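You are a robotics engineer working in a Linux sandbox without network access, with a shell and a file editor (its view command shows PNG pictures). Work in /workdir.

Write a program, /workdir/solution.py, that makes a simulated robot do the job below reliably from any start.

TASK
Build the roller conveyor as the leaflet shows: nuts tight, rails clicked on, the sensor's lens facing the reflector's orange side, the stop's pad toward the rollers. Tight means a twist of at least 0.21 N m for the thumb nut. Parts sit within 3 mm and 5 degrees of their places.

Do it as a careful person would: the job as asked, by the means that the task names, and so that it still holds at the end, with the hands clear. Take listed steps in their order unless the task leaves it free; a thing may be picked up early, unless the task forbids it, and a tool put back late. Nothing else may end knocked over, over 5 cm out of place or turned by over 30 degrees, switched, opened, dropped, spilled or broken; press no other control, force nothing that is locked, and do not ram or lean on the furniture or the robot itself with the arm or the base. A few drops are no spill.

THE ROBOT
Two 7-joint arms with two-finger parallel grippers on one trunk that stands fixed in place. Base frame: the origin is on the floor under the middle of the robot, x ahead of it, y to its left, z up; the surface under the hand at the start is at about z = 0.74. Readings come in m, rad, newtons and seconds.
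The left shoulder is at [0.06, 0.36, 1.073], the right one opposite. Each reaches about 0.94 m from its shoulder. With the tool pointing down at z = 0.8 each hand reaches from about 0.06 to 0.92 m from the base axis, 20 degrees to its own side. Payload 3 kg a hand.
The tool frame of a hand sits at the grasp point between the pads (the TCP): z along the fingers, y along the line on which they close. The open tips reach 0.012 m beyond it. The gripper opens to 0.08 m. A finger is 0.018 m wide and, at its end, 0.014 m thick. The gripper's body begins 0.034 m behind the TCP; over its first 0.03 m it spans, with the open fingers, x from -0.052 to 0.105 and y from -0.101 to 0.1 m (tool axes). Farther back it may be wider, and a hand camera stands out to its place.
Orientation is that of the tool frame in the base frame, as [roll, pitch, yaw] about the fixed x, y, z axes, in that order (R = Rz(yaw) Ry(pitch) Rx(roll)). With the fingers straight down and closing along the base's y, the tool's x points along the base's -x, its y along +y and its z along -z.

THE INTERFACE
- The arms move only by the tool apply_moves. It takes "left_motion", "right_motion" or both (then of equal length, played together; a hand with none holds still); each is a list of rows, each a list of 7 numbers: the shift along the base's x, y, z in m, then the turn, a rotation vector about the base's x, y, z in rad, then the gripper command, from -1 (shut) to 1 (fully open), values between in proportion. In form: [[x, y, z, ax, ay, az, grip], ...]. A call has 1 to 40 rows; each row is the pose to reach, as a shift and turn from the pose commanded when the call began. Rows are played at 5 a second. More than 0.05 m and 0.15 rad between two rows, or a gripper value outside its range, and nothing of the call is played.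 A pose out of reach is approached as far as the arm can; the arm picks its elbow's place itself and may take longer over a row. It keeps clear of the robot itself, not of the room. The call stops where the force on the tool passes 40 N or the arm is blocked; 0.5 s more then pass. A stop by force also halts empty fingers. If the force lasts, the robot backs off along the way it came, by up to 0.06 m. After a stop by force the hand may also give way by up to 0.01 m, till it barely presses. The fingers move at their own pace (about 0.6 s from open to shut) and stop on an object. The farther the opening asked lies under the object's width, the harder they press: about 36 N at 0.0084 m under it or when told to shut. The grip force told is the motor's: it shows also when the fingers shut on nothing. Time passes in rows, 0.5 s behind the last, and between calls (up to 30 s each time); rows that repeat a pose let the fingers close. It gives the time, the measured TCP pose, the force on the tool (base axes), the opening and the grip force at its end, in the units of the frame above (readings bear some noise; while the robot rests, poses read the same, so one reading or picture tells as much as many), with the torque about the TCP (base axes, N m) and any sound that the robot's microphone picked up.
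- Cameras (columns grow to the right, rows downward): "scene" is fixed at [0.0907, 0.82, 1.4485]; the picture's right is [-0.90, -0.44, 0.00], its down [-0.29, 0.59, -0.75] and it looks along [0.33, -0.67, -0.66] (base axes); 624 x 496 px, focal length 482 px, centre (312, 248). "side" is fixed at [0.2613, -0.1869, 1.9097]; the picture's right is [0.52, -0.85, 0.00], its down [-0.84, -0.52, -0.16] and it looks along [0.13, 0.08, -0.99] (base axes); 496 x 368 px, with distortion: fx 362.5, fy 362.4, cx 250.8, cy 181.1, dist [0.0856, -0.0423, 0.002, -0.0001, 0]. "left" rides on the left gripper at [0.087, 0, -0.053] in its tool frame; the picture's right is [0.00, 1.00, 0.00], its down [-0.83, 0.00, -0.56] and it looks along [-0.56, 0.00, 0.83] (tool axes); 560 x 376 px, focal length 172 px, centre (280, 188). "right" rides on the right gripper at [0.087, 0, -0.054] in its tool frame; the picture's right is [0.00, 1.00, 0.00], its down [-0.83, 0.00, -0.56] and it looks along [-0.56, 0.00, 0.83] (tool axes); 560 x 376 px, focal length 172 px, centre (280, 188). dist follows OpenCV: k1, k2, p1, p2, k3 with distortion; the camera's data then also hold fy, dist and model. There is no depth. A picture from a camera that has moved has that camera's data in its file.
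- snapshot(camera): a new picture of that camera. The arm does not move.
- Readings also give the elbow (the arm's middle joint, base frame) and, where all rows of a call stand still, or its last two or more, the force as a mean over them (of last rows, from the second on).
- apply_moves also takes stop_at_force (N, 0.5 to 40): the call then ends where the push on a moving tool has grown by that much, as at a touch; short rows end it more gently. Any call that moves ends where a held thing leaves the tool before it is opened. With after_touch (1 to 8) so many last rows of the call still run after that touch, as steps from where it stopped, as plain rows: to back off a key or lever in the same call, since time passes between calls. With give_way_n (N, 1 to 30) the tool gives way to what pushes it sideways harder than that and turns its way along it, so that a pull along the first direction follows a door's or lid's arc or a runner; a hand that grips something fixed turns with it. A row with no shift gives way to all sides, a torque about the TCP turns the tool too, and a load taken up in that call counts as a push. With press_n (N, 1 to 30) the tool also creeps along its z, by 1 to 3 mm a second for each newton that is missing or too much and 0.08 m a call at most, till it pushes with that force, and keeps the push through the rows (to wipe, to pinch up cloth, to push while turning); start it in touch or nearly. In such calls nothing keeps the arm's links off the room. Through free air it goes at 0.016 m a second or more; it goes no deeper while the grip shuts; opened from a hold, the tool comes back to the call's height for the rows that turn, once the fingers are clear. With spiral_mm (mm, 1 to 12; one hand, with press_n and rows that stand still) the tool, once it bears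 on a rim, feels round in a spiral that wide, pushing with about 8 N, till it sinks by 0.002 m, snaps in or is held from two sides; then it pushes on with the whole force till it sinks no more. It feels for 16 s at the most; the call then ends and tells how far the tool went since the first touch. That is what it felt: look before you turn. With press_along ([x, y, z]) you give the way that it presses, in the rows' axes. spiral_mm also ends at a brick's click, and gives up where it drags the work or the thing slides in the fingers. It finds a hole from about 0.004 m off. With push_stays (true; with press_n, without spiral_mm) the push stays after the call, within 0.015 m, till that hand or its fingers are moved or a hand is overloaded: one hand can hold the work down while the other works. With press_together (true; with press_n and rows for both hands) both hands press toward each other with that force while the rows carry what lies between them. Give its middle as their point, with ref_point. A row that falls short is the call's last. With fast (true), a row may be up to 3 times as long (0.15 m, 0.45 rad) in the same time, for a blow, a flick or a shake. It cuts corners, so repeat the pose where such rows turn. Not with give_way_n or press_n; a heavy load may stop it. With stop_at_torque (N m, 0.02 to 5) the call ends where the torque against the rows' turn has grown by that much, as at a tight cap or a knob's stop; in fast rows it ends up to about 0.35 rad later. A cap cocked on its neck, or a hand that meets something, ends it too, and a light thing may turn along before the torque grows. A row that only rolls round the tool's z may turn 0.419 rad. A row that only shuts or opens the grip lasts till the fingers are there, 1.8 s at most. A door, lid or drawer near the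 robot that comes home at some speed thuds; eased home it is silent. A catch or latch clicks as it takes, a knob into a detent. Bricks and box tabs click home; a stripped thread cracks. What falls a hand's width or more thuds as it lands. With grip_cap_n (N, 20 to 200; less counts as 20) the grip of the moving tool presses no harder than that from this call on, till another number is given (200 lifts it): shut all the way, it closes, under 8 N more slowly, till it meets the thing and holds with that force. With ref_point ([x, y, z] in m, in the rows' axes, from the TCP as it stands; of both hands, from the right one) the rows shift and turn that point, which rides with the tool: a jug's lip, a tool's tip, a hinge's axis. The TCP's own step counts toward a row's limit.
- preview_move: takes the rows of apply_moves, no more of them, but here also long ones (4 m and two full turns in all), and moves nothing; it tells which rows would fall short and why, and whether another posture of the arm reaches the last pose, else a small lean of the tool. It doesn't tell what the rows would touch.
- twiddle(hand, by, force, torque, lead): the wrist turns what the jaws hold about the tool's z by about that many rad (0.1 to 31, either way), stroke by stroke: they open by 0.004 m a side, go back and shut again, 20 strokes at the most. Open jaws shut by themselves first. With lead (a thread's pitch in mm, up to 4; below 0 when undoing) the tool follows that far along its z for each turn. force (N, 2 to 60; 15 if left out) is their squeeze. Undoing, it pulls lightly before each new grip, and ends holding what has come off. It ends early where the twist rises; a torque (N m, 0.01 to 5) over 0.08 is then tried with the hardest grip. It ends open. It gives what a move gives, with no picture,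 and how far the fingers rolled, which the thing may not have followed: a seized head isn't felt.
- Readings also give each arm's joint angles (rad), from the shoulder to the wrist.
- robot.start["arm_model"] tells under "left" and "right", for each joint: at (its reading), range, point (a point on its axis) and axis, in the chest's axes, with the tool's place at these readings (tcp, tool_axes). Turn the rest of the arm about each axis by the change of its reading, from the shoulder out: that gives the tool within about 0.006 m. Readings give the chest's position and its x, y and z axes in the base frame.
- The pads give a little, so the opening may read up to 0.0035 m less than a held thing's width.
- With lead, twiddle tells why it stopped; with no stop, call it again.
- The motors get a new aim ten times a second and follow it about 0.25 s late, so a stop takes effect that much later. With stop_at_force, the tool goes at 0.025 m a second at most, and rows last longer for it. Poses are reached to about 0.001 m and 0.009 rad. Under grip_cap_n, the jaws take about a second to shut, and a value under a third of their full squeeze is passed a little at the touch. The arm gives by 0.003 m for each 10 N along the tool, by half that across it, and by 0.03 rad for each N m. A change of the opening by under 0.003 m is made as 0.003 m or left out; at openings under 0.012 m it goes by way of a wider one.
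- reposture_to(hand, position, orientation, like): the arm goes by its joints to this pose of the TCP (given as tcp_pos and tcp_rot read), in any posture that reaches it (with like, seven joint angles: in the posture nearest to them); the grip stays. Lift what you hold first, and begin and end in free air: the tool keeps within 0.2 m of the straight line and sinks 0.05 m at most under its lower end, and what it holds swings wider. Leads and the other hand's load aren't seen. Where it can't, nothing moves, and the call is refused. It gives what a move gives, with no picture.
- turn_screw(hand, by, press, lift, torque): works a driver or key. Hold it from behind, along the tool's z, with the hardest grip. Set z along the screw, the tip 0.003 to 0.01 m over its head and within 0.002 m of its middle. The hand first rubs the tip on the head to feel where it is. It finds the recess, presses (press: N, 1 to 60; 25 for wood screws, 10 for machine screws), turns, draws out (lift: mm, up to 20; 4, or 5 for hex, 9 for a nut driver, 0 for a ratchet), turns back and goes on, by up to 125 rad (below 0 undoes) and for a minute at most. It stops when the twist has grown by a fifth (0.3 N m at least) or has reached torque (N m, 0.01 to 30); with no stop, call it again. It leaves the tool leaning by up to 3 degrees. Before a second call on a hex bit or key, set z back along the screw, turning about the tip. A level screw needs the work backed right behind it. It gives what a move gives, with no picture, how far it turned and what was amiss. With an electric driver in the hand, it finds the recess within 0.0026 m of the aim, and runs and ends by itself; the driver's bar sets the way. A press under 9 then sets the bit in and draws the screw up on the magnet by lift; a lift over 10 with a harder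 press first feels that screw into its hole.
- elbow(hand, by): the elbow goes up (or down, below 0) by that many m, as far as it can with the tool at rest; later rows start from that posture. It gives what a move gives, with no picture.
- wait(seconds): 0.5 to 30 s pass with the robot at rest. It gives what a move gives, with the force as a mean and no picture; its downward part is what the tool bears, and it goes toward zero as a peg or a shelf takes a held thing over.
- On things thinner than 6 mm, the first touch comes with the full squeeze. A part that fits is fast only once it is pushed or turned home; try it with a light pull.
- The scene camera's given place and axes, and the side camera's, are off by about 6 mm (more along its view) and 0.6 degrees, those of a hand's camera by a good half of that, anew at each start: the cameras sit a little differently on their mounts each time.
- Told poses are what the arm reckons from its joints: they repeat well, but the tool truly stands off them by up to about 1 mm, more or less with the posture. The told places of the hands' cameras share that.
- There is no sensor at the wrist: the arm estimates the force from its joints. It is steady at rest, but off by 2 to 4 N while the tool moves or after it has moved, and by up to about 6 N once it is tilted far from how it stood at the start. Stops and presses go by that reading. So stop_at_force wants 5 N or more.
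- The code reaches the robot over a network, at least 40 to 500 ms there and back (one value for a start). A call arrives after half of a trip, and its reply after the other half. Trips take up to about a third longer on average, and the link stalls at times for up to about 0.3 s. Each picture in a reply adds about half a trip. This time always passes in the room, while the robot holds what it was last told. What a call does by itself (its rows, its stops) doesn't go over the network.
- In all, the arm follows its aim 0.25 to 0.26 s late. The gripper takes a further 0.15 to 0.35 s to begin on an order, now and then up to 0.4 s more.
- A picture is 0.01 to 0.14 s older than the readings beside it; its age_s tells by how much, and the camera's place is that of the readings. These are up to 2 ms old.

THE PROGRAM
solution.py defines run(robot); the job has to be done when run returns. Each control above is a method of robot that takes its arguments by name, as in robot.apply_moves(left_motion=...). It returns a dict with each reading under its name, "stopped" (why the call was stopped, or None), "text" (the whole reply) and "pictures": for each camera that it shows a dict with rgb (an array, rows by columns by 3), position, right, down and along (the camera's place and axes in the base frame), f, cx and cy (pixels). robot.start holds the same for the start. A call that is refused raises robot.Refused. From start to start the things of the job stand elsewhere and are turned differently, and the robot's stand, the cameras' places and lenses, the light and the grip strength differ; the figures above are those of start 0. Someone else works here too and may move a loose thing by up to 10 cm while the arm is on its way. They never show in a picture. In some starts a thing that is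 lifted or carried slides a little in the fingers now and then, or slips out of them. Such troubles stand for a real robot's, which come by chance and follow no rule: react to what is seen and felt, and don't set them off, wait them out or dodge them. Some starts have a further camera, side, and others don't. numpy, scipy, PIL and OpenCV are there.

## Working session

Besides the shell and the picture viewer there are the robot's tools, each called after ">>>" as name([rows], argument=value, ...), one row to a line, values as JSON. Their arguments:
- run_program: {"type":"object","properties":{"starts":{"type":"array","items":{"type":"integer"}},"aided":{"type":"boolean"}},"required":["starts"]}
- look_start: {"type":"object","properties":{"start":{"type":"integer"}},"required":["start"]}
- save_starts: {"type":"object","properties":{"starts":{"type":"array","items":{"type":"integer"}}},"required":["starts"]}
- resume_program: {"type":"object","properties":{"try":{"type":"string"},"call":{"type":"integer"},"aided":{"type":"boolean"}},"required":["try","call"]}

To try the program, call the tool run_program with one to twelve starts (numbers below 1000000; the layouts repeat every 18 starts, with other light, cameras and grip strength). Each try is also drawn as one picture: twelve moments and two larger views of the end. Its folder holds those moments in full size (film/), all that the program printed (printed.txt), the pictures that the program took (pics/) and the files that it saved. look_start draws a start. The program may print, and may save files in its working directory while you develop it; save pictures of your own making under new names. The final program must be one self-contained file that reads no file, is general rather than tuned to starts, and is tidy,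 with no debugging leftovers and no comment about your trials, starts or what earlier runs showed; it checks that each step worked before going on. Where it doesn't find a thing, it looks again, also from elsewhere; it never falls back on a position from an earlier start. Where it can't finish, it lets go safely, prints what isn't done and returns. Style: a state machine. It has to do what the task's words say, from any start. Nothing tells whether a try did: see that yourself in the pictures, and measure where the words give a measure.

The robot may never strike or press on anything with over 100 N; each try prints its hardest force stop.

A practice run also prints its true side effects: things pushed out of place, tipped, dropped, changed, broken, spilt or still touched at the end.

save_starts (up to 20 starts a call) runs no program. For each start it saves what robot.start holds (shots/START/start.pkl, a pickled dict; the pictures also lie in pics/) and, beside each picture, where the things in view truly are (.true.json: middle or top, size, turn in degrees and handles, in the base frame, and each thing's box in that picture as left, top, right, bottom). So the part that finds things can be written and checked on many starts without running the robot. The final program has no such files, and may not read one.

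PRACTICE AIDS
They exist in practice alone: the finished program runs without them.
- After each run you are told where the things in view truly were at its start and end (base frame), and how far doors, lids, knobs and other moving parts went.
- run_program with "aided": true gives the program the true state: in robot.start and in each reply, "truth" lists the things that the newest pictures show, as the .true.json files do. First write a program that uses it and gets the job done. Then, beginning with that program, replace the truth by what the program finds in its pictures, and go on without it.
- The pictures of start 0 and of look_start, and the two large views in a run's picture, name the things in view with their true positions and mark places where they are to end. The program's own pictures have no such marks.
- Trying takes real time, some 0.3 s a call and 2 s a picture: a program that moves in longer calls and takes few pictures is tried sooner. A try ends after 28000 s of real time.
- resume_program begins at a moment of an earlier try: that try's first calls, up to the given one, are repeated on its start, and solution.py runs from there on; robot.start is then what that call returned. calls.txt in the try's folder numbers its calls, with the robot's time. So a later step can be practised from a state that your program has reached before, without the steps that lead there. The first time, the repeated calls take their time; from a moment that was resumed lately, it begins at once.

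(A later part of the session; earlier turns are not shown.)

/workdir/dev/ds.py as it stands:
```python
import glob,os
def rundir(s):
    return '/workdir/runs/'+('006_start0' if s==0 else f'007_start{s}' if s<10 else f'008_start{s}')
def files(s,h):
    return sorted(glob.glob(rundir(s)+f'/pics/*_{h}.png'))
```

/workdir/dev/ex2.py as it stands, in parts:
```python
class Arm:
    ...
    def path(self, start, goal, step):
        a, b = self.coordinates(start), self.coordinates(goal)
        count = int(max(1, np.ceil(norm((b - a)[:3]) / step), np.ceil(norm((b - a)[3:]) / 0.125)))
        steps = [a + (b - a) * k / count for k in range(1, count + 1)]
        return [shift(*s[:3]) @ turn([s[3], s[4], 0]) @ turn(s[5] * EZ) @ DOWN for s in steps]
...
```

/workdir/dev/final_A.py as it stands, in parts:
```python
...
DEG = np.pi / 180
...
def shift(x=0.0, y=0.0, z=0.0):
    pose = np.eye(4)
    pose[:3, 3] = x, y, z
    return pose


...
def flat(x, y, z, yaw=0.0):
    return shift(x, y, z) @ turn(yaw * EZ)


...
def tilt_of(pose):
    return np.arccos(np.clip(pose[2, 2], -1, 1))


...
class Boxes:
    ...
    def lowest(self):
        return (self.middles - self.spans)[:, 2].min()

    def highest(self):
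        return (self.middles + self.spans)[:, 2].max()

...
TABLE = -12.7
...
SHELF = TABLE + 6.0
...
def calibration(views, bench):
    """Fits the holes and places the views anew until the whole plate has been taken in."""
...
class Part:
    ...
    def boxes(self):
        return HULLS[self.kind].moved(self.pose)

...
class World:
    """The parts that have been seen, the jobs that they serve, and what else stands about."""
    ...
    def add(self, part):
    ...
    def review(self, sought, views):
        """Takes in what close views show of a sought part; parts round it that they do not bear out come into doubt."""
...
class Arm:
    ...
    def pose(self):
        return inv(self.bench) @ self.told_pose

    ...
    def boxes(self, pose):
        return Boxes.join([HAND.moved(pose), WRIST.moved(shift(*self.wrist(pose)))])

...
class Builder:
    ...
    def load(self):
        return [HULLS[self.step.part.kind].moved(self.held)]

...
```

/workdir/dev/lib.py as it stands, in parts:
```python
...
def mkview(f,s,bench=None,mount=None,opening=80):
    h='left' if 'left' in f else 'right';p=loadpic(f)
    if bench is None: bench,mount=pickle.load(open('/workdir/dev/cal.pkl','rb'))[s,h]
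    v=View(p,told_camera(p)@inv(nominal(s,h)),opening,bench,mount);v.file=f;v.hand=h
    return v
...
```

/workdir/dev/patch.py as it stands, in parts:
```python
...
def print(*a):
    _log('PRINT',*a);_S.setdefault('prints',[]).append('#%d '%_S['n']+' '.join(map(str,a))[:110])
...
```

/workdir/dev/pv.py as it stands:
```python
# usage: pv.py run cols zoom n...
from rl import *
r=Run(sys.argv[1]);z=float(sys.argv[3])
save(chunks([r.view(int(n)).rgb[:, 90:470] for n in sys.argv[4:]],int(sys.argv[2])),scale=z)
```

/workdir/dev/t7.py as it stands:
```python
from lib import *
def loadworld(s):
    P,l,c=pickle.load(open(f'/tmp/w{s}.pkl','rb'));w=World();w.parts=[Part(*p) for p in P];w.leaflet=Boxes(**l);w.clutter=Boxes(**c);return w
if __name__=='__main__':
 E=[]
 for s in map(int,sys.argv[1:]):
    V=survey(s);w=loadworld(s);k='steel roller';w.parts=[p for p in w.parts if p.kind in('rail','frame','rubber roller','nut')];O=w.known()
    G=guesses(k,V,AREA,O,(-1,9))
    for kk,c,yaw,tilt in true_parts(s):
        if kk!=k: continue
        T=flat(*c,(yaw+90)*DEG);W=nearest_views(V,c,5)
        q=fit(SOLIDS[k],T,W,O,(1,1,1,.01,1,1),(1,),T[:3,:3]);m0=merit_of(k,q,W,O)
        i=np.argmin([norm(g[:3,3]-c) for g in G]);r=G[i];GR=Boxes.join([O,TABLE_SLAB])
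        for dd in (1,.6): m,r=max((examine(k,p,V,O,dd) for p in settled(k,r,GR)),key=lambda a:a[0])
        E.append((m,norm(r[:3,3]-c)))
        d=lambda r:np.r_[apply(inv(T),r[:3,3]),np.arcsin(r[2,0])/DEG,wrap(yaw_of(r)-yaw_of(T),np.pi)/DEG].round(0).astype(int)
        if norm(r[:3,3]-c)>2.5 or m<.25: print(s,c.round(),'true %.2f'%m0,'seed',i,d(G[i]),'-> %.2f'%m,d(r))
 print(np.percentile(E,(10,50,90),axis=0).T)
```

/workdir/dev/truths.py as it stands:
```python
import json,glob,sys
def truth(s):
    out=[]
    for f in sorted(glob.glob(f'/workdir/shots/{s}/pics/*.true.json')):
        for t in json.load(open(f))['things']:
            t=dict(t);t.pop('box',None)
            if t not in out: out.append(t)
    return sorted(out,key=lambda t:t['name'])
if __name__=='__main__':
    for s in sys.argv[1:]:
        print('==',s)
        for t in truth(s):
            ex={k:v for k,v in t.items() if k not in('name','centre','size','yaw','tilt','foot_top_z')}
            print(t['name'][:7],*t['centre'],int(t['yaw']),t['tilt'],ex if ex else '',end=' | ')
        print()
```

```bash
cd /workdir/dev && cat build.py patch.py | head -150; cat > e.py <<'E'
import json, numpy as np, glob
from scipy.spatial.transform import Rotation as R
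np.set_printoptions(precision=3,suppress=True)
for n in (487,489,496,498,500,503,505,507,514,518,523,528,532,536,542,547,552):
    j=json.load(open(f'/workdir/runs/032_start113/pics/{n}_left.json'))
    print(n, np.array(j['position']), 'right',np.array(j['right']),'along',np.array(j['along']))
print(j.keys())
E
python3 e.py; python3 pv.py 032_113 3 1 514 518 523 528 532 536 542 547 552
```

```text
import sys,glob,pickle,argparse
p=argparse.ArgumentParser();p.add_argument('--final',action='store_true');p.add_argument('--steps',type=int,default=999);p.add_argument('--limit',type=int,default=5400);p.add_argument('--resume',nargs='*',default=[]);p.add_argument('--extra')
a=p.parse_args()
s=''.join(open(f).read() for f in sorted(glob.glob('/workdir/src/*.py')))
if not a.final:
    R=[pickle.load(open(f'/workdir/runs/{r.split(":")[0]}/rec.pkl','rb'))['snaps'][int(r.split(':')[1])] for r in a.resume]
    s+=f'\nRESUME={R!r}\nSTEPS={a.steps}\nLIMIT={a.limit}\n'+open('/workdir/dev/patch.py').read()+(open(a.extra).read() if a.extra else '')
compile(s,'solution.py','exec');open('/workdir/solution.py','w').write(s);print(len(s.split('\n')),'lines')


# ================= DEV ONLY =================
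import pickle,time,re,traceback,builtins,base64,zlib
np.set_printoptions(precision=1,suppress=True,linewidth=200)
_L=[];_S={'n':0,'pic':0,'truth':None,'b':None,'clock':0,'rec':[],'snaps':{}}
_NAMES={'side frame':'frame','thumb nut':'nut','guide rail':'rail','light sensor':'sensor','end stop':'stop'}
_CENTRE={'frame':(0,-27.5,26),'sensor':(2.5,0,42),'reflector':(0,0,42),'stop':(3,0,35)}
def _log(*a):
    _L.append(' '.join(map(str,a)))
def print(*a):
    _log('PRINT',*a);_S.setdefault('prints',[]).append('#%d '%_S['n']+' '.join(map(str,a))[:110])
def _terr(kind,pose):
    if not _S['truth']: return ''
    b=_S['b'];o=np.round(b.arms[0].bench[:3,3]/10)*10;o[2]=752.7
    c=apply(pose,_CENTRE.get(kind,(0,0,0)))
    T=[(c-(np.multiply(t['centre'],1000)-o),t) for t in _S['truth'] if _NAMES.get(t['name'],t['name'])==kind]
    if not T: return 'notruth'
    e,t=min(T,key=lambda p:norm(p[0]));return 'terr%s yaw%s tilt%s'%(e,t['yaw'],t['tilt'])
def _pt(p): return '%s y%.1f t%.1f'%(p[:3,3],yaw_of(p)/DEG,np.arccos(np.clip(p[2,2],-1,1))/DEG)
def _tt(p): return _pt(p@DOWN)
def _g(a,b): return gap_between(a,b)/(1,1,1,DEG,DEG,DEG)
def _wrap(cls,name):
    def deco(f):
        o=getattr(cls,name)
        def g(self,*a,**k): return f(o,self,*a,**k)
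        g.__name__=name;setattr(cls,name,g)
    return deco
@_wrap(Arm,'call')
def _(o,self,control,**k):
    r=o(self,control,**k);_S['n']+=1;_S['clock']=r.get('clock',_S['clock'])
    if r.get('pictures'): _S['pic']+=1;_S['truth']=r.get('truth');_S['truth']=_S['truth']['things'] if isinstance(_S['truth'],dict) else _S['truth']
    if self.hand+'_joint angles' in r: _S['rec'].append(('joints',_S['n'],self.hand,r[self.hand+'_joint angles'],self.told_pose,r[self.hand+'_elbow']))
    if control=='reposture_to': _log('   REPOSTURE')
    if control=='twiddle': _log('   twiddle',r.get('fingers rolled'),r.get('strokes'),r['stopped'],'T',r[self.hand+'_wrist_torque'])
    elif control=='preview_move':
        if 'fall short' in r['text']: _log('   preview',r['text'][:200])
    elif r.get('stopped') or r.get('heard'): _log('   #%d'%_S['n'],'STOP',str(r.get('stopped'))[:90],'heard',r.get('heard'),'F',r[self.hand+'_ft_force'],_tt(self.pose))
    return r
@_wrap(Arm,'look')
def _(o,self):
    v=o(self);v.n=_S['n'];_S['rec'].append(('view',v.n,self.hand,v.told_tool,v.opening,_S['truth']));return v
@_wrap(Arm,'feel')
def _(o,self,goal,*a,**k):
    r=o(self,goal,*a,**k);_log('   feel #%d left %.1f'%(_S['n'],r),'err',_g(goal,self.pose),'F',self.readings[self.hand+'_ft_force'],'w%.1f'%self.width);return r
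@_wrap(Arm,'bear_down')
def _(o,self,*a,**k):
    p=self.pose;t=_S['clock'];r=o(self,*a,**k);_log('   spiral',_g(p,self.pose),'%.0fs'%(_S['clock']-t),self.readings['stopped']);return r
@_wrap(World,'sighting')
def _(o,self,part,views,doubt):
    r=o(self,part,views,doubt);_log('   sight',part.kind,[v.n for v in views],'m%.2f'%r.merit,_pt(r.pose),'d',_g(part.pose,r.pose),_terr(r.kind,r.pose))
    _S['rec'].append(('sight',_S['state'],part.kind,part.pose,[v.n for v in views],doubt,r.pose,r.merit,[(p.kind,p.pose) for p in self.parts if p is not part]));return r
@_wrap(World,'find_missing')
def _(o,self,views,area,heights,*a):
    n=list(self.parts);t=time.process_time();o(self,views,area,heights,*a)
    _S['rec'].append(('find',[v.n for v in views],area,heights,[(p.kind,p.pose) for p in n]))
    for p in self.parts:
        if p not in n: _log('   found',p.kind,'m%.2f'%p.merit,_pt(p.pose),_terr(p.kind,p.pose))
    _log('   missing',{k:self.missing(k) for k in STOCK if self.missing(k)},'%.0fs'%(time.process_time()-t))
@_wrap(Planner,'next_step')
def _(o,self,job):
    t=time.process_time();st=o(self,job)
    if isinstance(st,Move):
        g=grasps_of(st.part.kind)[st.grasp]
        _log('== #%d t%d'%(_S['n'],_S['clock']),job.name,'|',st.part.kind,'fit' if st.job else 'ASIDE',st.arm.hand,_tt(st.part.pose@st.spin@g.tool),st.opening,'->',_tt(st.goal@g.tool),st.release,'cost %.1f'%st.cost,'%.0fs'%(time.process_time()-t))
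    else: _log('== #%d t%d'%(_S['n'],_S['clock']),job.name,type(st).__name__,getattr(st,'way',''),st.arm.hand,_tt(st.pick),'%.1f'%st.cost)
    return st
def _snapshot(b):
    w=b.world
    return dict(parts=[(p.kind,p.pose.tolist(),float(p.merit)) for p in w.parts],jobs=[(w.parts.index(j.part) if j.part else None,bool(j.fast)) for j in w.jobs],
      leaflet={k:v.tolist() for k,v in w.leaflet.__dict__.items()},clutter={k:v.tolist() for k,v in w.clutter.__dict__.items()},
      arms=[(a.bench.tolist(),a.mount.tolist(),a.told_aim.tolist(),float(a.opening)) for a in b.arms],busy=b.arms.index(b.planner.busy) if b.planner.busy else 0)
def _restore(b,d):
    w=b.world;w.parts=[Part(k,np.array(p),m) for k,p,m in d['parts']]
    for j,(i,f) in zip(w.jobs,d['jobs']): j.part,j.fast=None if i is None else w.parts[i],f
    w.leaflet,w.clutter=(Boxes.join([Boxes(**{k:np.array(v) for k,v in d[n].items()})] if d[n]['halves'] else []) for n in('leaflet','clutter'))
    for a,(be,m,t,op) in zip(b.arms,d['arms']): a.bench,a.mount,a.told_aim,a.opening=np.array(be),np.array(m),np.array(t),op
    b.planner.busy=b.arms[d['busy']];b.ready=True
def _state(name):
    @_wrap(Builder,name)
    def _(o,self):
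        _S['b']=self;_S['state']=name
        if name=='find_plate' and RESUME and not self.ready:
            d=min(RESUME,key=lambda d:abs(d['clock']-self.arms[0].readings['clock']));_restore(self,d);_S['n']=d['n'];return self.choose
        if name=='choose':
            _S['snaps'][_S['n']]=dict(_snapshot(self),n=_S['n'],clock=_S['clock']);_log('.. choose #%d'%_S['n'],*[np.array(self.arms[0].readings[h+'_joint angles']) for h in HANDS])
            if len(_S['snaps'])>STEPS or time.time()-_S['t0']>LIMIT: _log('DEV STOP');return None
        if name in('put_back','put_down','unwind','search','search_table','recover','inspect','take_stock','retire'): _log(' >',name,'#%d'%_S['n'])
        h=self.held;r=o(self)
        if name=='grasp': _log('   grip w%.1f'%self.step.arm.width,'g',self.step.arm.readings[self.step.arm.hand+'_finger_force'])
        if name=='align':
            k=self.step.part.kind;a=self.step.arm
            _log('   align #%d'%_S['n'],'held d',_g(h,self.held),'drift',_g(self.step.goal,self.target@self.held),'prior',_terr(k,a.pose@h),'post',_terr(k,inv(self.target@self.held@inv(self.step.goal))@a.pose@self.held).split('yaw')[0])
            _S['rec'].append(('align',k,_S['n'],h,self.held,self.step.goal,self.target,bool(self.step.job),[(p.kind,p.pose) for p in self.world.parts]))
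        return r
for _n in 'find_plate calibrate take_stock search search_table choose approach grasp carry align set_down release check screw press inspect recover back_away retire put_back put_down unwind nudge'.split():
    if hasattr(Builder,_n): _state(_n)
_run=run
def run(robot):
    _S['t0']=time.time()
    try: _run(robot)
    except BaseException: _log(traceback.format_exc());builtins.print(traceback.format_exc()[-600:])
    builtins.print('calls',_S['n'],'pics',_S['pic'],'sim',_S['clock'],'real %.0f cpu %.0f'%(time.time()-_S['t0'],time.process_time()),len(_S.get('prints',[]))-1,'fails',*_S.get('prints',[])[-1:])
    open('log.txt','w').write('\n'.join(_L)+'\n')
    pickle.dump(dict(rec=_S['rec'],snaps=_S['snaps'],cal={a.hand:(a.bench,a.mount) for a in _S['b'].arms}),open('rec.pkl','wb'))
487 [0.404 0.424 0.947] right [-0.008  1.    -0.003] along [ 0.491  0.001 -0.871]
489 [0.428 0.375 0.914] right [-0.001  1.    -0.004] along [ 0.563 -0.003 -0.827]
496 [0.466 0.297 0.927] right [ 0.004  1.    -0.   ] along [ 0.491 -0.002 -0.871]
498 [0.402 0.372 0.927] right [-0.005  1.    -0.006] along [ 0.488 -0.003 -0.873]
500 [0.467 0.447 0.928] right [-0.004  1.    -0.005] along [ 0.487 -0.003 -0.873]
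503 [0.464 0.397 0.927] right [ 0.002  1.    -0.   ] along [ 0.493 -0.001 -0.87 ]
505 [0.399 0.471 0.927] right [ 0.002  1.    -0.   ] along [ 0.493 -0.001 -0.87 ]
507 [0.464 0.547 0.926] right [ 0.003  1.    -0.005] along [ 0.488 -0.006 -0.873]
514 [0.565 0.362 0.948] right [-1.    -0.007 -0.005] along [ 0.001  0.488 -0.873]
518 [0.564 0.363 0.948] right [-1.    -0.003 -0.005] along [ 0.003  0.486 -0.874]
523 [0.564 0.362 0.949] right [-1.    -0.002 -0.002] along [ 0.001  0.487 -0.873]
528 [0.464 0.581 0.948] right [ 1.     0.003 -0.006] along [-0.004 -0.494 -0.869]
532 [0.463 0.581 0.948] right [ 1.     0.004 -0.001] along [ 0.001 -0.492 -0.871]
536 [0.463 0.581 0.948] right [ 1.     0.006 -0.003] along [ 0.001 -0.49  -0.872]
542 [0.564 0.362 0.948] right [-1.    -0.003 -0.002] along [ 0.     0.488 -0.873]
547 [0.463 0.582 0.948] right [ 1.     0.005 -0.   ] along [ 0.002 -0.496 -0.869]
552 [0.564 0.362 0.949] right [-1.    -0.004 -0.004] along [ 0.002  0.485 -0.875]
dict_keys(['position', 'right', 'down', 'along', 'f', 'cx', 'cy', 'age_s'])Traceback (most recent call last):
  File "/workdir/dev/pv.py", line 3, in <module>
    r=Run(sys.argv[1]);z=float(sys.argv[3])
  File "/workdir/dev/rl.py", line 5, in __init__
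    d=pickle.load(open(s.dir+'/rec.pkl','rb'));s.rec,s.cal,s.snaps=d['rec'],d['cal'],d['snaps']
                  ~~~~^^^^^^^^^^^^^^^^^^^^^^^
FileNotFoundError: [Errno 2] No such file or directory: '/workdir/runs/032_start113/rec.pkl'
```

View /workdir/v/a.png

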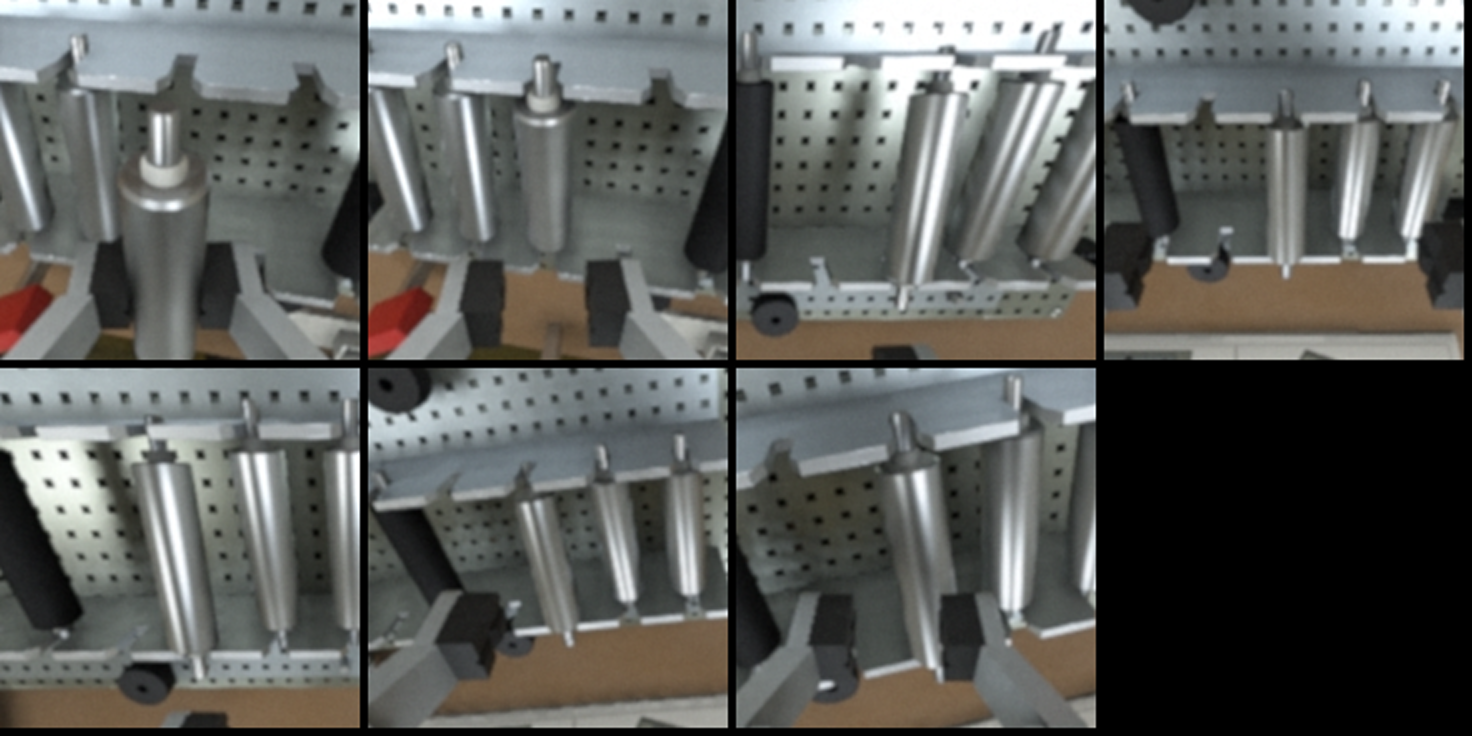

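```bash
cd /workdir/dev && cat > e.py <<'E'
import cv2, numpy as np
t=[]
for n in (503,505,507,514,523,528,536,552):
    im=cv2.imread(f'/workdir/runs/032_start113/pics/{n}_left.png')[20:320,100:460].copy()
    cv2.putText(im,str(n),(5,20),0,.6,(0,255,255),2);t.append(im)
cv2.imwrite('/workdir/v/b.png',np.vstack([np.hstack(t[:4]),np.hstack(t[4:])]))
E
python3 e.py; cat ../src/60_world.py; cat lib.py rl.py
```

```text
# ---------------------------------------------------------------- what is known of the bench

STOCK = {"frame": 2, "rail": 2, "rubber roller": 2, "sensor": 1, "stop": 1, "nut": 2, "steel roller": 6, "reflector": 1}
LEEWAY = {"frame": (5, 5, 2.5, 2, 1, 3), "rail": (6, 3, 4, 1, 1.5, 1.5), "nut": (4, 4, 4, 18, 18, 0.01)} | {
    kind: (9, 4, 1, 0.01, 2, 6) for kind in ROLLERS} | {kind: (5, 5, 5, 12, 12, 16) for kind in POSTS}
STANDING_LEEWAY = {"nut": (4, 4, 4, 2, 2, 0.01)} | {kind: (5, 5, 5, 0.5, 0.5, 20) for kind in POSTS}
GRASP_LEEWAY, SLIDE_LEEWAY = (0.8, 0.5, 0.6, 0.3, 0.8, 0.3), (4, 0.3, 5, 0.1, 6, 0.1)
LOW_HEIGHTS, ALL_HEIGHTS = (-1, 9), (-1, 9, 33, 56)
PLAUSIBLE, CONVINCING, CLEAR = 0.19, 0.27, 0.35
MOST_DARING = 3.0


class Part:
    def __init__(self, kind, pose, merit=1.0):
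        self.kind, self.pose, self.merit = kind, pose, merit

    @property
    def convincing(self):
        return self.merit > CONVINCING

    @property
    def middle(self):
        return apply(self.pose, SOLIDS[self.kind][0].boxes.middles[0])

    @property
    def boxes(self):
        return HULLS[self.kind].moved(self.pose)

    def doubles(self, other):
        """Whether the two are likely one and the same thing, taken to be at different heights."""
        beside = other.body.moved(shift(z=self.middle[2] - other.middle[2]))
        return (self.kind == other.kind and self.body.clearance(beside) < -min(5, 1.5 * beside.halves.min())
                and (self.kind == "nut" or abs(self.pose[:3, 0] @ other.pose[:3, 0]) > 0.9))

    @property
    def tumbled(self):
        return self.kind not in ROLLERS and tilt_of(self.pose) > 25 * DEG

    @property
    def body(self):
        """The main solid, without what may be stuck into other things."""
        return SOLIDS[self.kind][0].boxes.moved(self.pose)


def nearest_views(views, place, count):
    showing = [view for view in views if view.shows(place[None])[0]]
    return sorted(showing, key=lambda view: norm((view.eye - place) * (1.5, 1.5, 1)))[:count]


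def merit_of(kind, pose, views, others):
    """How convincingly the views show such a part in this pose."""
    solids = SOLIDS[kind]
    merit = edge_support(solids, pose, views, others) * np.sqrt(colour_support(solids, pose, views, others))
    if kind == "steel roller":
        return merit * streak_support(pose, views, others)
    if kind == "reflector" and (face := colour_support(SHADED_REFLECTOR, pose, views, others)) > 0.7:
        # Its orange face tells it even where its sides are too shaded to look white.
        return max(merit, face * edge_support(SHADED_REFLECTOR[:2], pose, views, others))
    # The plate's holes and edges lend some support to any frame that is supposed to lie over it.
    return merit - 0.15 * (kind == "frame")


def match(kind, pose, views, others, doubt):
    """The merit and pose of the best match near a guess; doubt scales how far off the guess may be."""
    standing = kind in STANDING_LEEWAY and abs(pose[2, 2]) > 0.985
    leeway = np.multiply((STANDING_LEEWAY if standing else LEEWAY)[kind], doubt)
    reaches = {"frame": (2, 1)}.get(kind, np.geomspace(7 * doubt, 1.2, 3))
    if kind in LYING:
        pose, leeway, reaches = hunt(SOLIDS[kind], pose, views, others, leeway), leeway / 2, (1,)
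    pose = fit(SOLIDS[kind], pose, views, others, leeway, reaches)
    return merit_of(kind, pose, views, others), pose


def right_way_up(pose, views, others, odds):
    """A rail's pose, rolled over if its groove shows on the other side by more than the odds."""
    rolled = pose @ turn(np.pi * EX)
    own, other = (edge_support(RAIL_MARKS, way, views, others) for way in (pose, rolled))
    return rolled if other > odds * own else pose


def examine(kind, pose, views, others, doubt):
    """Like match, in the nearest views; in full doubt it also tries whether the part has tumbled."""
    views = nearest_views(views, Part(kind, pose).middle, 5)
    merit, pose = match(kind, pose, views, others, doubt)
    may_lean = pose[2, 2] > 0.9 and merit > 0.8 * PLAUSIBLE
    if doubt < 1 or kind not in TUMBLES or merit < PLAUSIBLE / 2 or kind in POSTS and not may_lean:
        return merit, pose
    level = shift(*place_of(pose)) if kind == "nut" else pose
    found = [(merit, pose)] + [match(kind, level @ tumble, views, others, 1.0) for tumble in TUMBLES[kind]]
    found += [match(kind, pose, views, others, 0.6) for pose in strongest(found, 4)]
    merit, pose = max(found, key=lambda pair: pair[0] * (1.12 if pair[1][2, 2] > 0.997 else 1))
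    return merit, right_way_up(pose, views, others, 1.5 ** pose[2, 2]) if kind == "rail" else pose


def examine_held(kind, held, view, odds):
    """How a part sits in the tool frame: as it was taken, unless a slide explains the picture better by the odds."""
    solids, pose, pivot = SOLIDS[kind], view.tool @ held, inv(held)
    stayed, slid = (fit(solids, guess, [view], NOTHING, GRASP_LEEWAY, (1.5, 1, 0.7), pivot)
                    for guess in (pose, hunt(solids, pose, [view], NOTHING, SLIDE_LEEWAY, pivot)))
    matt = [solid for solid in solids if solid.colour != "metal"] or solids
    better = edge_support(matt, slid, [view], NOTHING) > odds * edge_support(matt, stayed, [view], NOTHING)
    return inv(view.tool) @ (slid if better else stayed)


def settled(kind, pose, ground):
    """The ways in which a lying part comes to rest near this pose: on its body alone, or on its pins too."""
    found, level = [], flat(*place_of(pose), heading_of(pose))
    half, radius, slopes = SOLIDS[kind][0].boxes.spans[:, 0].max(), -HULLS[kind].lowest(), np.linspace(-0.4, 0.4, 161)
    for length in {half, HULLS[kind].corners()[..., 0].max()}:
        along = np.linspace(1 - length, length - 1, int(length))
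        tops = ground.tops(apply(level, along[:, None] * EX + 10 * EZ)) + np.where(abs(along) < half, radius, 2.5)
        heights = (tops - slopes[:, None] * along).max(1)
        best = (heights + abs(slopes)).argmin()
        lying = shift(z=heights[best] - pose[2, 3]) @ level @ turn(-np.arctan(slopes[best]) * EY)
        found += [lying] * all(abs(lying - other).max() > 0.05 for other in found)
    return found


def rests(kind, pose, others, slack):
    """Whether a part in this pose neither hovers nor sinks into anything."""
    part = Part(kind, pose)
    return min(part.body.clearance(others), part.boxes.lowest() - TABLE, -part.boxes.clearance(others)) > -slack


class World:
    """The parts that have been seen, the jobs that they serve, and what else stands about."""

    def __init__(self):
        self.parts, self.doubts, self.mirages, self.jobs = [], [], [], leaflet_jobs()
        self.daring = 0.0
        # Until the leaflet has been found, all the room behind the plate is left to it.
        self.leaflet, self.clutter = leaflet_at(150, 0, 0, 330), NOTHING

    @property
    def loose(self):
        return [part for part in self.parts if all(job.part is not part for job in self.jobs)]

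    def known(self, *but):
        return Boxes.join([FIXTURES, self.leaflet] + [part.boxes for part in self.parts if part not in but])

    def ground(self):
        return Boxes.join([self.known(), TABLE_SLAB])

    def obstacles(self, *but):
        return Boxes.join([self.known(*but).grown(-self.daring), self.clutter.grown(-6 * self.daring), TABLE_SLAB])

    def add(self, part):
        for other in self.parts:
            if other.kind == part.kind and other.body.clearance(part.body) < -8:
                self.forget(other)
        self.parts.append(part)
        for job in self.jobs:
            if job.part is None and job.takes(part):
                job.part, part.pose = part, job.seat if part.kind in ROLLERS else part.pose

    def forget(self, part):
        self.parts = [other for other in self.parts if other is not part]
        for job in self.jobs:
            if job.part is part:
                job.part = None

    def grow_bolder(self, parts):
        """No way was found to these parts: margins shrink, and then the parts themselves come into doubt."""
        for part in parts if self.daring else ():
            if not part.convincing:
                self.forget(part)
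                self.mirages.append(part)
            elif self.daring < MOST_DARING:
                self.doubts.append(part)
        self.daring = min(2 * self.daring + 0.4, MOST_DARING)

    def missing(self, kind):
        return STOCK[kind] - min(STOCK[kind], sum(part.kind == kind for part in self.parts))

    def lookalikes(self, part, views):
        """Poses that are easily confused with the part's: a frame's shifted by some holes, a roller's at its slots."""
        if part.kind == "frame":
            return [pose for pose in frame_guesses(views, self.known(part)) if Part(part.kind, pose).doubles(part)]
        seats = [job.seat for job in self.jobs if job.kind in ROLLERS and part.kind in ROLLERS]
        return [seat @ perch for seat in seats if norm(place_of(seat) - part.middle) < 16 for perch in PERCHES]

    def sighting(self, part, views, doubt):
        """The part as these views show it near its last known pose."""
        poses, others = [part.pose] + self.lookalikes(part, views), self.known(part)
        own, *rivals = (examine(part.kind, pose, views, others, doubt) for pose in poses)
        merit, pose = max([own] + [rival for rival in rivals if rival[0] > 1.15 * own[0]], key=lambda pair: pair[0])
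        return Part(part.kind, pose, merit)

    def candidates(self, kind, views, area, heights):
        others, ground = self.known(), self.ground()
        poses, found = guesses(kind, views, area, others, heights), []
        for doubts in ((1.0, 0.4) if kind in ROLLERS else (1.0,), (1.0,), (0.4,)):
            if kind in LYING:
                poses = [lying for pose in poses
                         for lying in (settled(kind, pose, ground) if tilt_of(pose) < 30 * DEG else [pose])]
            found += [examine(kind, pose, views, others, doubt)
                      for pose in poses if rests(kind, pose, ground, 16) for doubt in doubts]
            poses = strongest([pair for pair in found if rests(kind, pair[1], ground, 6)], 3 + 4 * self.missing(kind))
        return sorted((pair for pair in found if rests(kind, pair[1], ground, 3)), key=lambda pair: -pair[0])

    def is_new(self, part):
        """Whether a find is neither at odds with a known part nor one that has proved false from nearer."""
        false = any(part.doubles(old) and part.merit < old.merit + 0.1
                    and (part.merit < CLEAR or norm(part.middle - old.middle) < 4) for old in self.mirages)
        return part.body.clearance(self.known()) > -3 and not any(map(part.doubles, self.parts)) and not false

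    def find_missing(self, views, area, heights, strays=(), rivals=()):
        """Adds missing parts that outdo the rivals, and any clear find of the stray kinds; weak ones stay in doubt."""
        for kind in [kind for kind in STOCK if self.missing(kind) or kind in strays]:
            least = max([PLAUSIBLE] + [rival.merit for rival in rivals if rival.kind == kind])
            for merit, pose in self.candidates(kind, views, area, heights):
                part = Part(kind, pose, merit)
                wanted = merit > least if self.missing(kind) else kind in strays and merit > CLEAR
                if wanted and self.is_new(part):
                    self.add(part)
                    self.doubts += [part] * (not part.convincing)

    def review(self, sought, views):
        """Takes in what close views show of a sought part; parts round it that they do not bear out come into doubt."""
        reach = 130 + np.ptp(sought.boxes.corners(), axis=(0, 1)).max() / 2
        area = np.clip([sought.middle[:2] - reach, sought.middle[:2] + reach], *TABLE_TOP)
        self.forget(sought)
        faint = [part for part in self.loose if sum(view.watches(part.middle, self.known(part)) for view in views) > 1
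                 and self.sighting(part, views, 0.3).merit < PLAUSIBLE]
        seen = self.sighting(sought, views, 1.0)
        seated = any(job.takes(seen) for job in self.jobs if job.part is None)
        possible = seated or self.is_new(seen) and rests(seen.kind, seen.pose, self.ground(), 3)
        if possible and seen.convincing or seated and seen.merit > PLAUSIBLE:
            self.add(seen)
        before, strays = list(self.parts), {part.kind for part in self.loose} & {*ROLLERS}
        self.find_missing(views, area, ALL_HEIGHTS, strays, [seen] if possible else [])
        faint += [part for part in self.parts if part not in before and norm((part.middle - sought.middle)[:2]) > 90]
        if possible and seen.merit > PLAUSIBLE and self.missing(seen.kind) and not any(map(seen.doubles, self.parts)):
            self.add(seen)
        if seen not in self.parts and not sought.convincing:
            self.mirages.append(sought)
        self.doubts += faint
import os;os.environ["OPENBLAS_NUM_THREADS"]="1"
import glob,os,sys,json,pickle,time
from PIL import Image
for _f in sorted(glob.glob('/workdir/src/*.py')):
    exec(compile(open(_f).read(),_f,'exec'),globals())
from ds import *
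from truths import truth
np.set_printoptions(precision=2,suppress=True,linewidth=200)
PLATES=[(500,-30),(600,-30),(600,20),(700,70),(650,-30),(650,70),(550,120),(500,120),(600,170),(600,120),(550,170),(700,-30),(600,70),(500,20),(650,-30),(650,120),(550,120),(500,70)]
def loadpic(path):
    p=json.load(open(path.replace('.png','.json')));p['rgb']=np.array(Image.open(path).convert('RGB'));return p
def nominal(s,h):
    d=pickle.load(open(f'/workdir/shots/{s}/start.pkl','rb'))
    T=shift(*np.multiply(d[h+'_tcp_pos'],1000));T[:3,:3]=Rotation.from_euler('xyz',d[h+'_tcp_rot']).as_matrix()
    return inv(T)@told_camera(d['pictures'][h])
def mkview(f,s,bench=None,mount=None,opening=80):
    h='left' if 'left' in f else 'right';p=loadpic(f)
    if bench is None: bench,mount=pickle.load(open('/workdir/dev/cal.pkl','rb'))[s,h]
    v=View(p,told_camera(p)@inv(nominal(s,h)),opening,bench,mount);v.file=f;v.hand=h
    return v
def save(rows,out='a.png',scale=1):
    rows=[[np.uint8(np.clip(i if i.ndim==3 else np.dstack([i]*3),0,255)) for i in r] for r in rows]
    W=max(sum(i.shape[1]+4 for i in r) for r in rows);H=sum(max(i.shape[0] for i in r)+4 for r in rows)
    M=np.zeros((H,W,3),np.uint8);y=0
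    for r in rows:
        x=0
        for i in r: M[y:y+i.shape[0],x:x+i.shape[1]]=i;x+=i.shape[1]+4
        y+=max(i.shape[0] for i in r)+4
    if scale!=1: M=cv2.resize(M,None,fx=scale,fy=scale,interpolation=cv2.INTER_AREA if scale<1 else cv2.INTER_CUBIC)
    Image.fromarray(M).save('/workdir/v/'+out)
def chunks(l,n): return [l[i:i+n] for i in range(0,len(l),n)]
def runview(run,n,s=0,opening=80):
    return mkview(glob.glob(f'/workdir/runs/{run}_start{s}/pics/{n:03d}_*.png')[0],s,opening=opening)
def overlay(v,items,zoom=3,crop=None,margin=15,size=None):
    pts=[Outline(so,po,v,NONE).pixels for so,po in items]
    if crop is None:
        a=pts[0] if len(pts[0]) else np.array([[0,0],[560,376]]);crop=(*np.maximum(a.min(0)-margin,0).astype(int),*np.minimum(a.max(0)+margin,(560,376)).astype(int))
    l,t,r,b=crop
    if size: zoom=size/max(r-l,b-t)
    im=cv2.resize(v.rgb[t:b,l:r],None,fx=zoom,fy=zoom,interpolation=cv2.INTER_CUBIC)
    for k,a in enumerate(pts):
        for u in ((a-(l,t)+.5)*zoom-.5): cv2.circle(im,tuple(int(round(x)) for x in u),1,[(0,255,0),(255,0,255),(0,255,255),(255,255,0)][k%4],-1)
    return im
def plane(v,o,a,b,ar,br,res=.3,tick=10,gain=1):
    o,a,b=map(np.array,(o,a,b))
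    A,B=np.meshgrid(np.arange(*ar,res),np.arange(*br,res))
    im=cv2.remap(v.rgb,v.project(o+A[...,None]*a+B[...,None]*b).astype(np.float32),None,cv2.INTER_CUBIC)
    im=np.uint8(255*(im/255.)**(1/gain))
    xs=range(int(np.ceil(ar[0]/tick))*tick,int(ar[1]),tick);ys=range(int(np.ceil(br[0]/tick))*tick,int(br[1]),tick)
    for x in xs:
        u=int((x-ar[0])/res);cv2.putText(im,str(x),(u-10,9),0,.28,(0,255,255))
        for y in ys: cv2.circle(im,(u,int((y-br[0])/res)),1,(0,255,0),-1)
    for y in ys: cv2.putText(im,str(y),(0,int((y-br[0])/res)+3),0,.28,(0,255,255))
    return im
NAMES={'side frame':'frame','thumb nut':'nut','guide rail':'rail','light sensor':'sensor','end stop':'stop'}
def true_parts(s,things=None):
    out=[]
    for t in things or truth(s):
        k=NAMES.get(t['name'],t['name']);c=np.multiply(t['centre'],1000)-(*PLATES[s%18],752.7)
        if k in SOLIDS: out.append((k,c,t['yaw'],t['tilt']))
    return out
def allviews(s,skip=1): return [mkview(f,s) for h in HANDS for f in files(s,h)[skip:]]
NONE=Boxes.join([])
def survey(s): return [mkview(f,s) for h in HANDS for k,f in enumerate(files(s,h)) if k not in(0,5,6)]
AREA=TABLE_TOP
from lib import *
class Run:
    def __init__(s,name):
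        s.dir=glob.glob('/workdir/runs/'+name.replace('_','_start'))[0];s.name=name
        d=pickle.load(open(s.dir+'/rec.pkl','rb'));s.rec,s.cal,s.snaps=d['rec'],d['cal'],d['snaps']
        s.v={r[1]:r for r in s.rec if r[0]=='view'};s.start=int(name.split('_')[1]);s.o=np.array((*PLATES[s.start%18],752.7))
        s.files=dict(zip(s.v,sorted(glob.glob(s.dir+'/pics/*.png'),key=lambda f:int(os.path.basename(f).split('_')[0]))[-len(s.v):]))
    @functools.lru_cache(maxsize=40)
    def view(s,n):
        _,_,h,tool,op,truth=s.v[n]
        v=View(loadpic(s.files[n]),tool,op,*s.cal[h]);v.n=n;v.truth=truth;v.hand=h;return v
    def of(s,tag): return [r[1:] for r in s.rec if r[0]==tag]
    def truth(s,n,kind,near):
        T=[(np.multiply(t['centre'],1000)-s.o,t['yaw'],t['tilt']) for t in s.v[n][5] or [] if NAMES.get(t['name'],t['name'])==kind]
        return min(T,key=lambda t:norm(t[0]-near)) if T else None
    def world(s,n):
        d=s.snaps[max(k for k in s.snaps if k<=n)];w=World();w.parts=[Part(k,np.array(p),m) for k,p,m in d['parts']]
        for j,(i,f) in zip(w.jobs,d['jobs']): j.part,j.fast=None if i is None else w.parts[i],f
        w.leaflet,w.clutter=(Boxes.join([Boxes(**{k:np.array(v) for k,v in d[n].items()})] if d[n]['halves'] else []) for n in('leaflet','clutter'))
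        return w
def runs(*batches): return [Run(os.path.basename(os.path.dirname(f)).replace('_start','_')) for b in batches for f in sorted(glob.glob(f'/workdir/runs/{b}_start*/rec.pkl'))]
def known(parts): return Boxes.join([FIXTURES]+[Part(k,p).boxes for k,p in parts])
CENTRE={'frame':(0,-27.5,26),'sensor':(2.5,0,42),'reflector':(0,0,42),'stop':(3,0,35)}
def gd(a,b): return gap_between(a,b)/(1,1,1,DEG,DEG,DEG)
```

View /workdir/v/b.png

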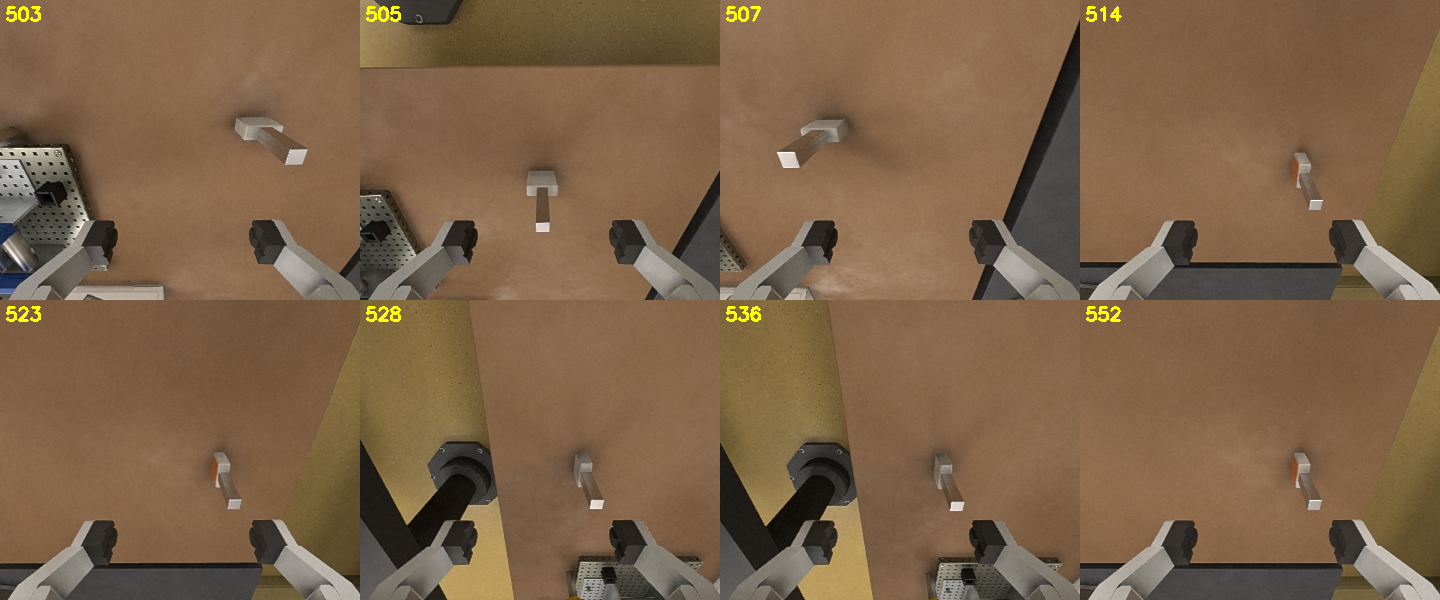

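```bash
cd /workdir/dev && cat t9.py | head -50; cat > t50.py <<'E'
from lib import *
D='/workdir/runs/032_start113/pics/'
fs=sorted(glob.glob(D+'*_left.png'),key=lambda f:int(os.path.basename(f).split('_')[0]))
print([os.path.basename(f) for f in fs[:16]])
bench=shift(650,70,752.7)
vs=[mkview(f,5,bench,np.eye(4)) for f in fs[1:14] if int(os.path.basename(f).split('_')[0])>3][:12]
bench,mount=calibration(vs,bench);print(bench,mount)
pickle.dump((bench,mount),open('/tmp/c113.pkl','wb'))
w=World()
for j in w.jobs[:-3]: w.add(Part(j.kind,j.seat));j.fast=True
w.add(Part('sensor',flat(-128,143,TABLE,46*DEG)));w.add(Part('stop',flat(-192,-96,SHELF,85*DEG)))
for ns,at in (((496,498,500),(-135,302,80)),((503,505,507),None)):
    vs=[mkview(D+f'{n}_left.png',5,bench,mount) for n in ns]
    s=Part('reflector',shift(*at)) if at else w.doubts.pop(0)
    w.review(s,vs)
    for p in w.loose: print(p.kind,p.merit,p.pose[:3,3],p.middle,tilt_of(p.pose)/DEG,p.boxes.highest(),p.boxes.lowest())
    print(len(w.doubts))
pickle.dump([(p.kind,p.pose,p.merit) for p in w.parts],open('/tmp/w113.pkl','wb'))
E
python3 t50.py
```

```text
from t7 import *
class FakeRobot:
    class Refused(Exception): pass
    def preview_move(self,**k): return {'text':'every row is in reach'}
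def mkarms(s):
    d=pickle.load(open(f'/workdir/shots/{s}/start.pkl','rb'));cal=pickle.load(open('/workdir/dev/cal.pkl','rb'))
    arms=[Arm(FakeRobot(),d,set(),h) for h in HANDS]
    for a in arms: a.bench,a.mount=cal[s,a.hand];a.told_aim=a.bench@a.resting_pose
    return arms
def tooltxt(t):
    return '%s yaw%d lean%d'%(t[:3,3].round().astype(int),yaw_of(t@DOWN)/DEG,np.arccos(min(1,-t[2,2]))/DEG)
if __name__=='__main__':
  V='-v' in sys.argv
  for s in map(int,[a for a in sys.argv[1:] if a!='-v']):
    w=loadworld(s);arms=mkarms(s);P=Planner(w,arms);out=[];t0=time.time()
    for it in range(45):
        job=next((j for j in w.jobs if not j.done),None)
        if not job: break
        if job.kind=='rail' and job.part: job.fast=True;continue
        t=time.time()
        try: st=P.next_step(job)
        except StepFailed as e:
            out.append('FAIL '+str(e));
            if job.part: job.fast=True
            else:
                p=next(p for p in w.loose if p.kind==job.kind);w.forget(p);w.add(Part(job.kind,job.seat))
            continue
        P.busy=st.arm
        if isinstance(st,Fastening):
            job.fast=True;out.append('%sS%.1f'%(st.arm.hand[0].upper(),st.cost))
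            if V: print(job.name,'screw',st.arm.hand,tooltxt(st.pick),'%.1f'%st.cost)
        else:
            g=grasps_of(st.part.kind)[st.grasp]
            if V: print(job.name,'|',st.part.kind,'fit' if st.job else 'ASIDE',st.arm.hand,tooltxt(st.part.pose@st.spin@g.tool),st.opening,'->',tooltxt(st.goal@g.tool),st.release,'cost %.1f'%st.cost,'%.1fs'%(time.time()-t))
            out.append('%s%s%s%.1f'%(st.arm.hand[0].upper(),'' if st.job else '*ASIDE*',st.part.kind[:3],st.cost))
            w.forget(st.part);w.add(Part(st.part.kind,st.job.seat if st.job else st.goal))
            st.arm.told_aim=st.arm.bench@raised(st.goal@g.tool,40)
    print(s,'%.0fs'%(time.time()-t0),*out)
['000_left.png', '001_left.png', '006_left.png', '008_left.png', '011_left.png', '013_left.png', '016_left.png', '018_left.png', '020_left.png', '023_left.png', '025_left.png', '027_left.png', '030_left.png', '032_left.png', '094_left.png', '096_left.png']
[[  1.    -0.    -0.   650.32]
 [  0.     1.     0.    70.4 ]
 [  0.    -0.     1.   753.04]
 [  0.     0.     0.     1.  ]] [[ 1.   -0.01 -0.   -1.42]
 [ 0.01  1.   -0.   -0.11]
 [ 0.    0.    1.    1.75]
 [ 0.    0.    0.    1.  ]]
sensor 1.0 [-128.   143.   -12.7] [-128.    143.     54.35] 0.0 70.39999999999999 -12.7
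stop 1.0 [-192.   -96.    -6.7] [-192.    -96.     48.45] 0.0 62.6 -6.699999999999999
reflector 0.5230395138202611 [-135.63  401.01   71.65] [-135.46  401.23    4.6 ] 179.76546572870373 71.68158514556768 -11.523124628162542
1
sensor 1.0 [-128.   143.   -12.7] [-128.    143.     54.35] 0.0 70.39999999999999 -12.7
stop 1.0 [-192.   -96.    -6.7] [-192.    -96.     48.45] 0.0 62.6 -6.699999999999999
reflector 0.5128206110501771 [-135.49  401.02   71.47] [-135.41  401.07    4.42] 179.91963500154742 71.47979745603126 -11.651491553631029
0
```

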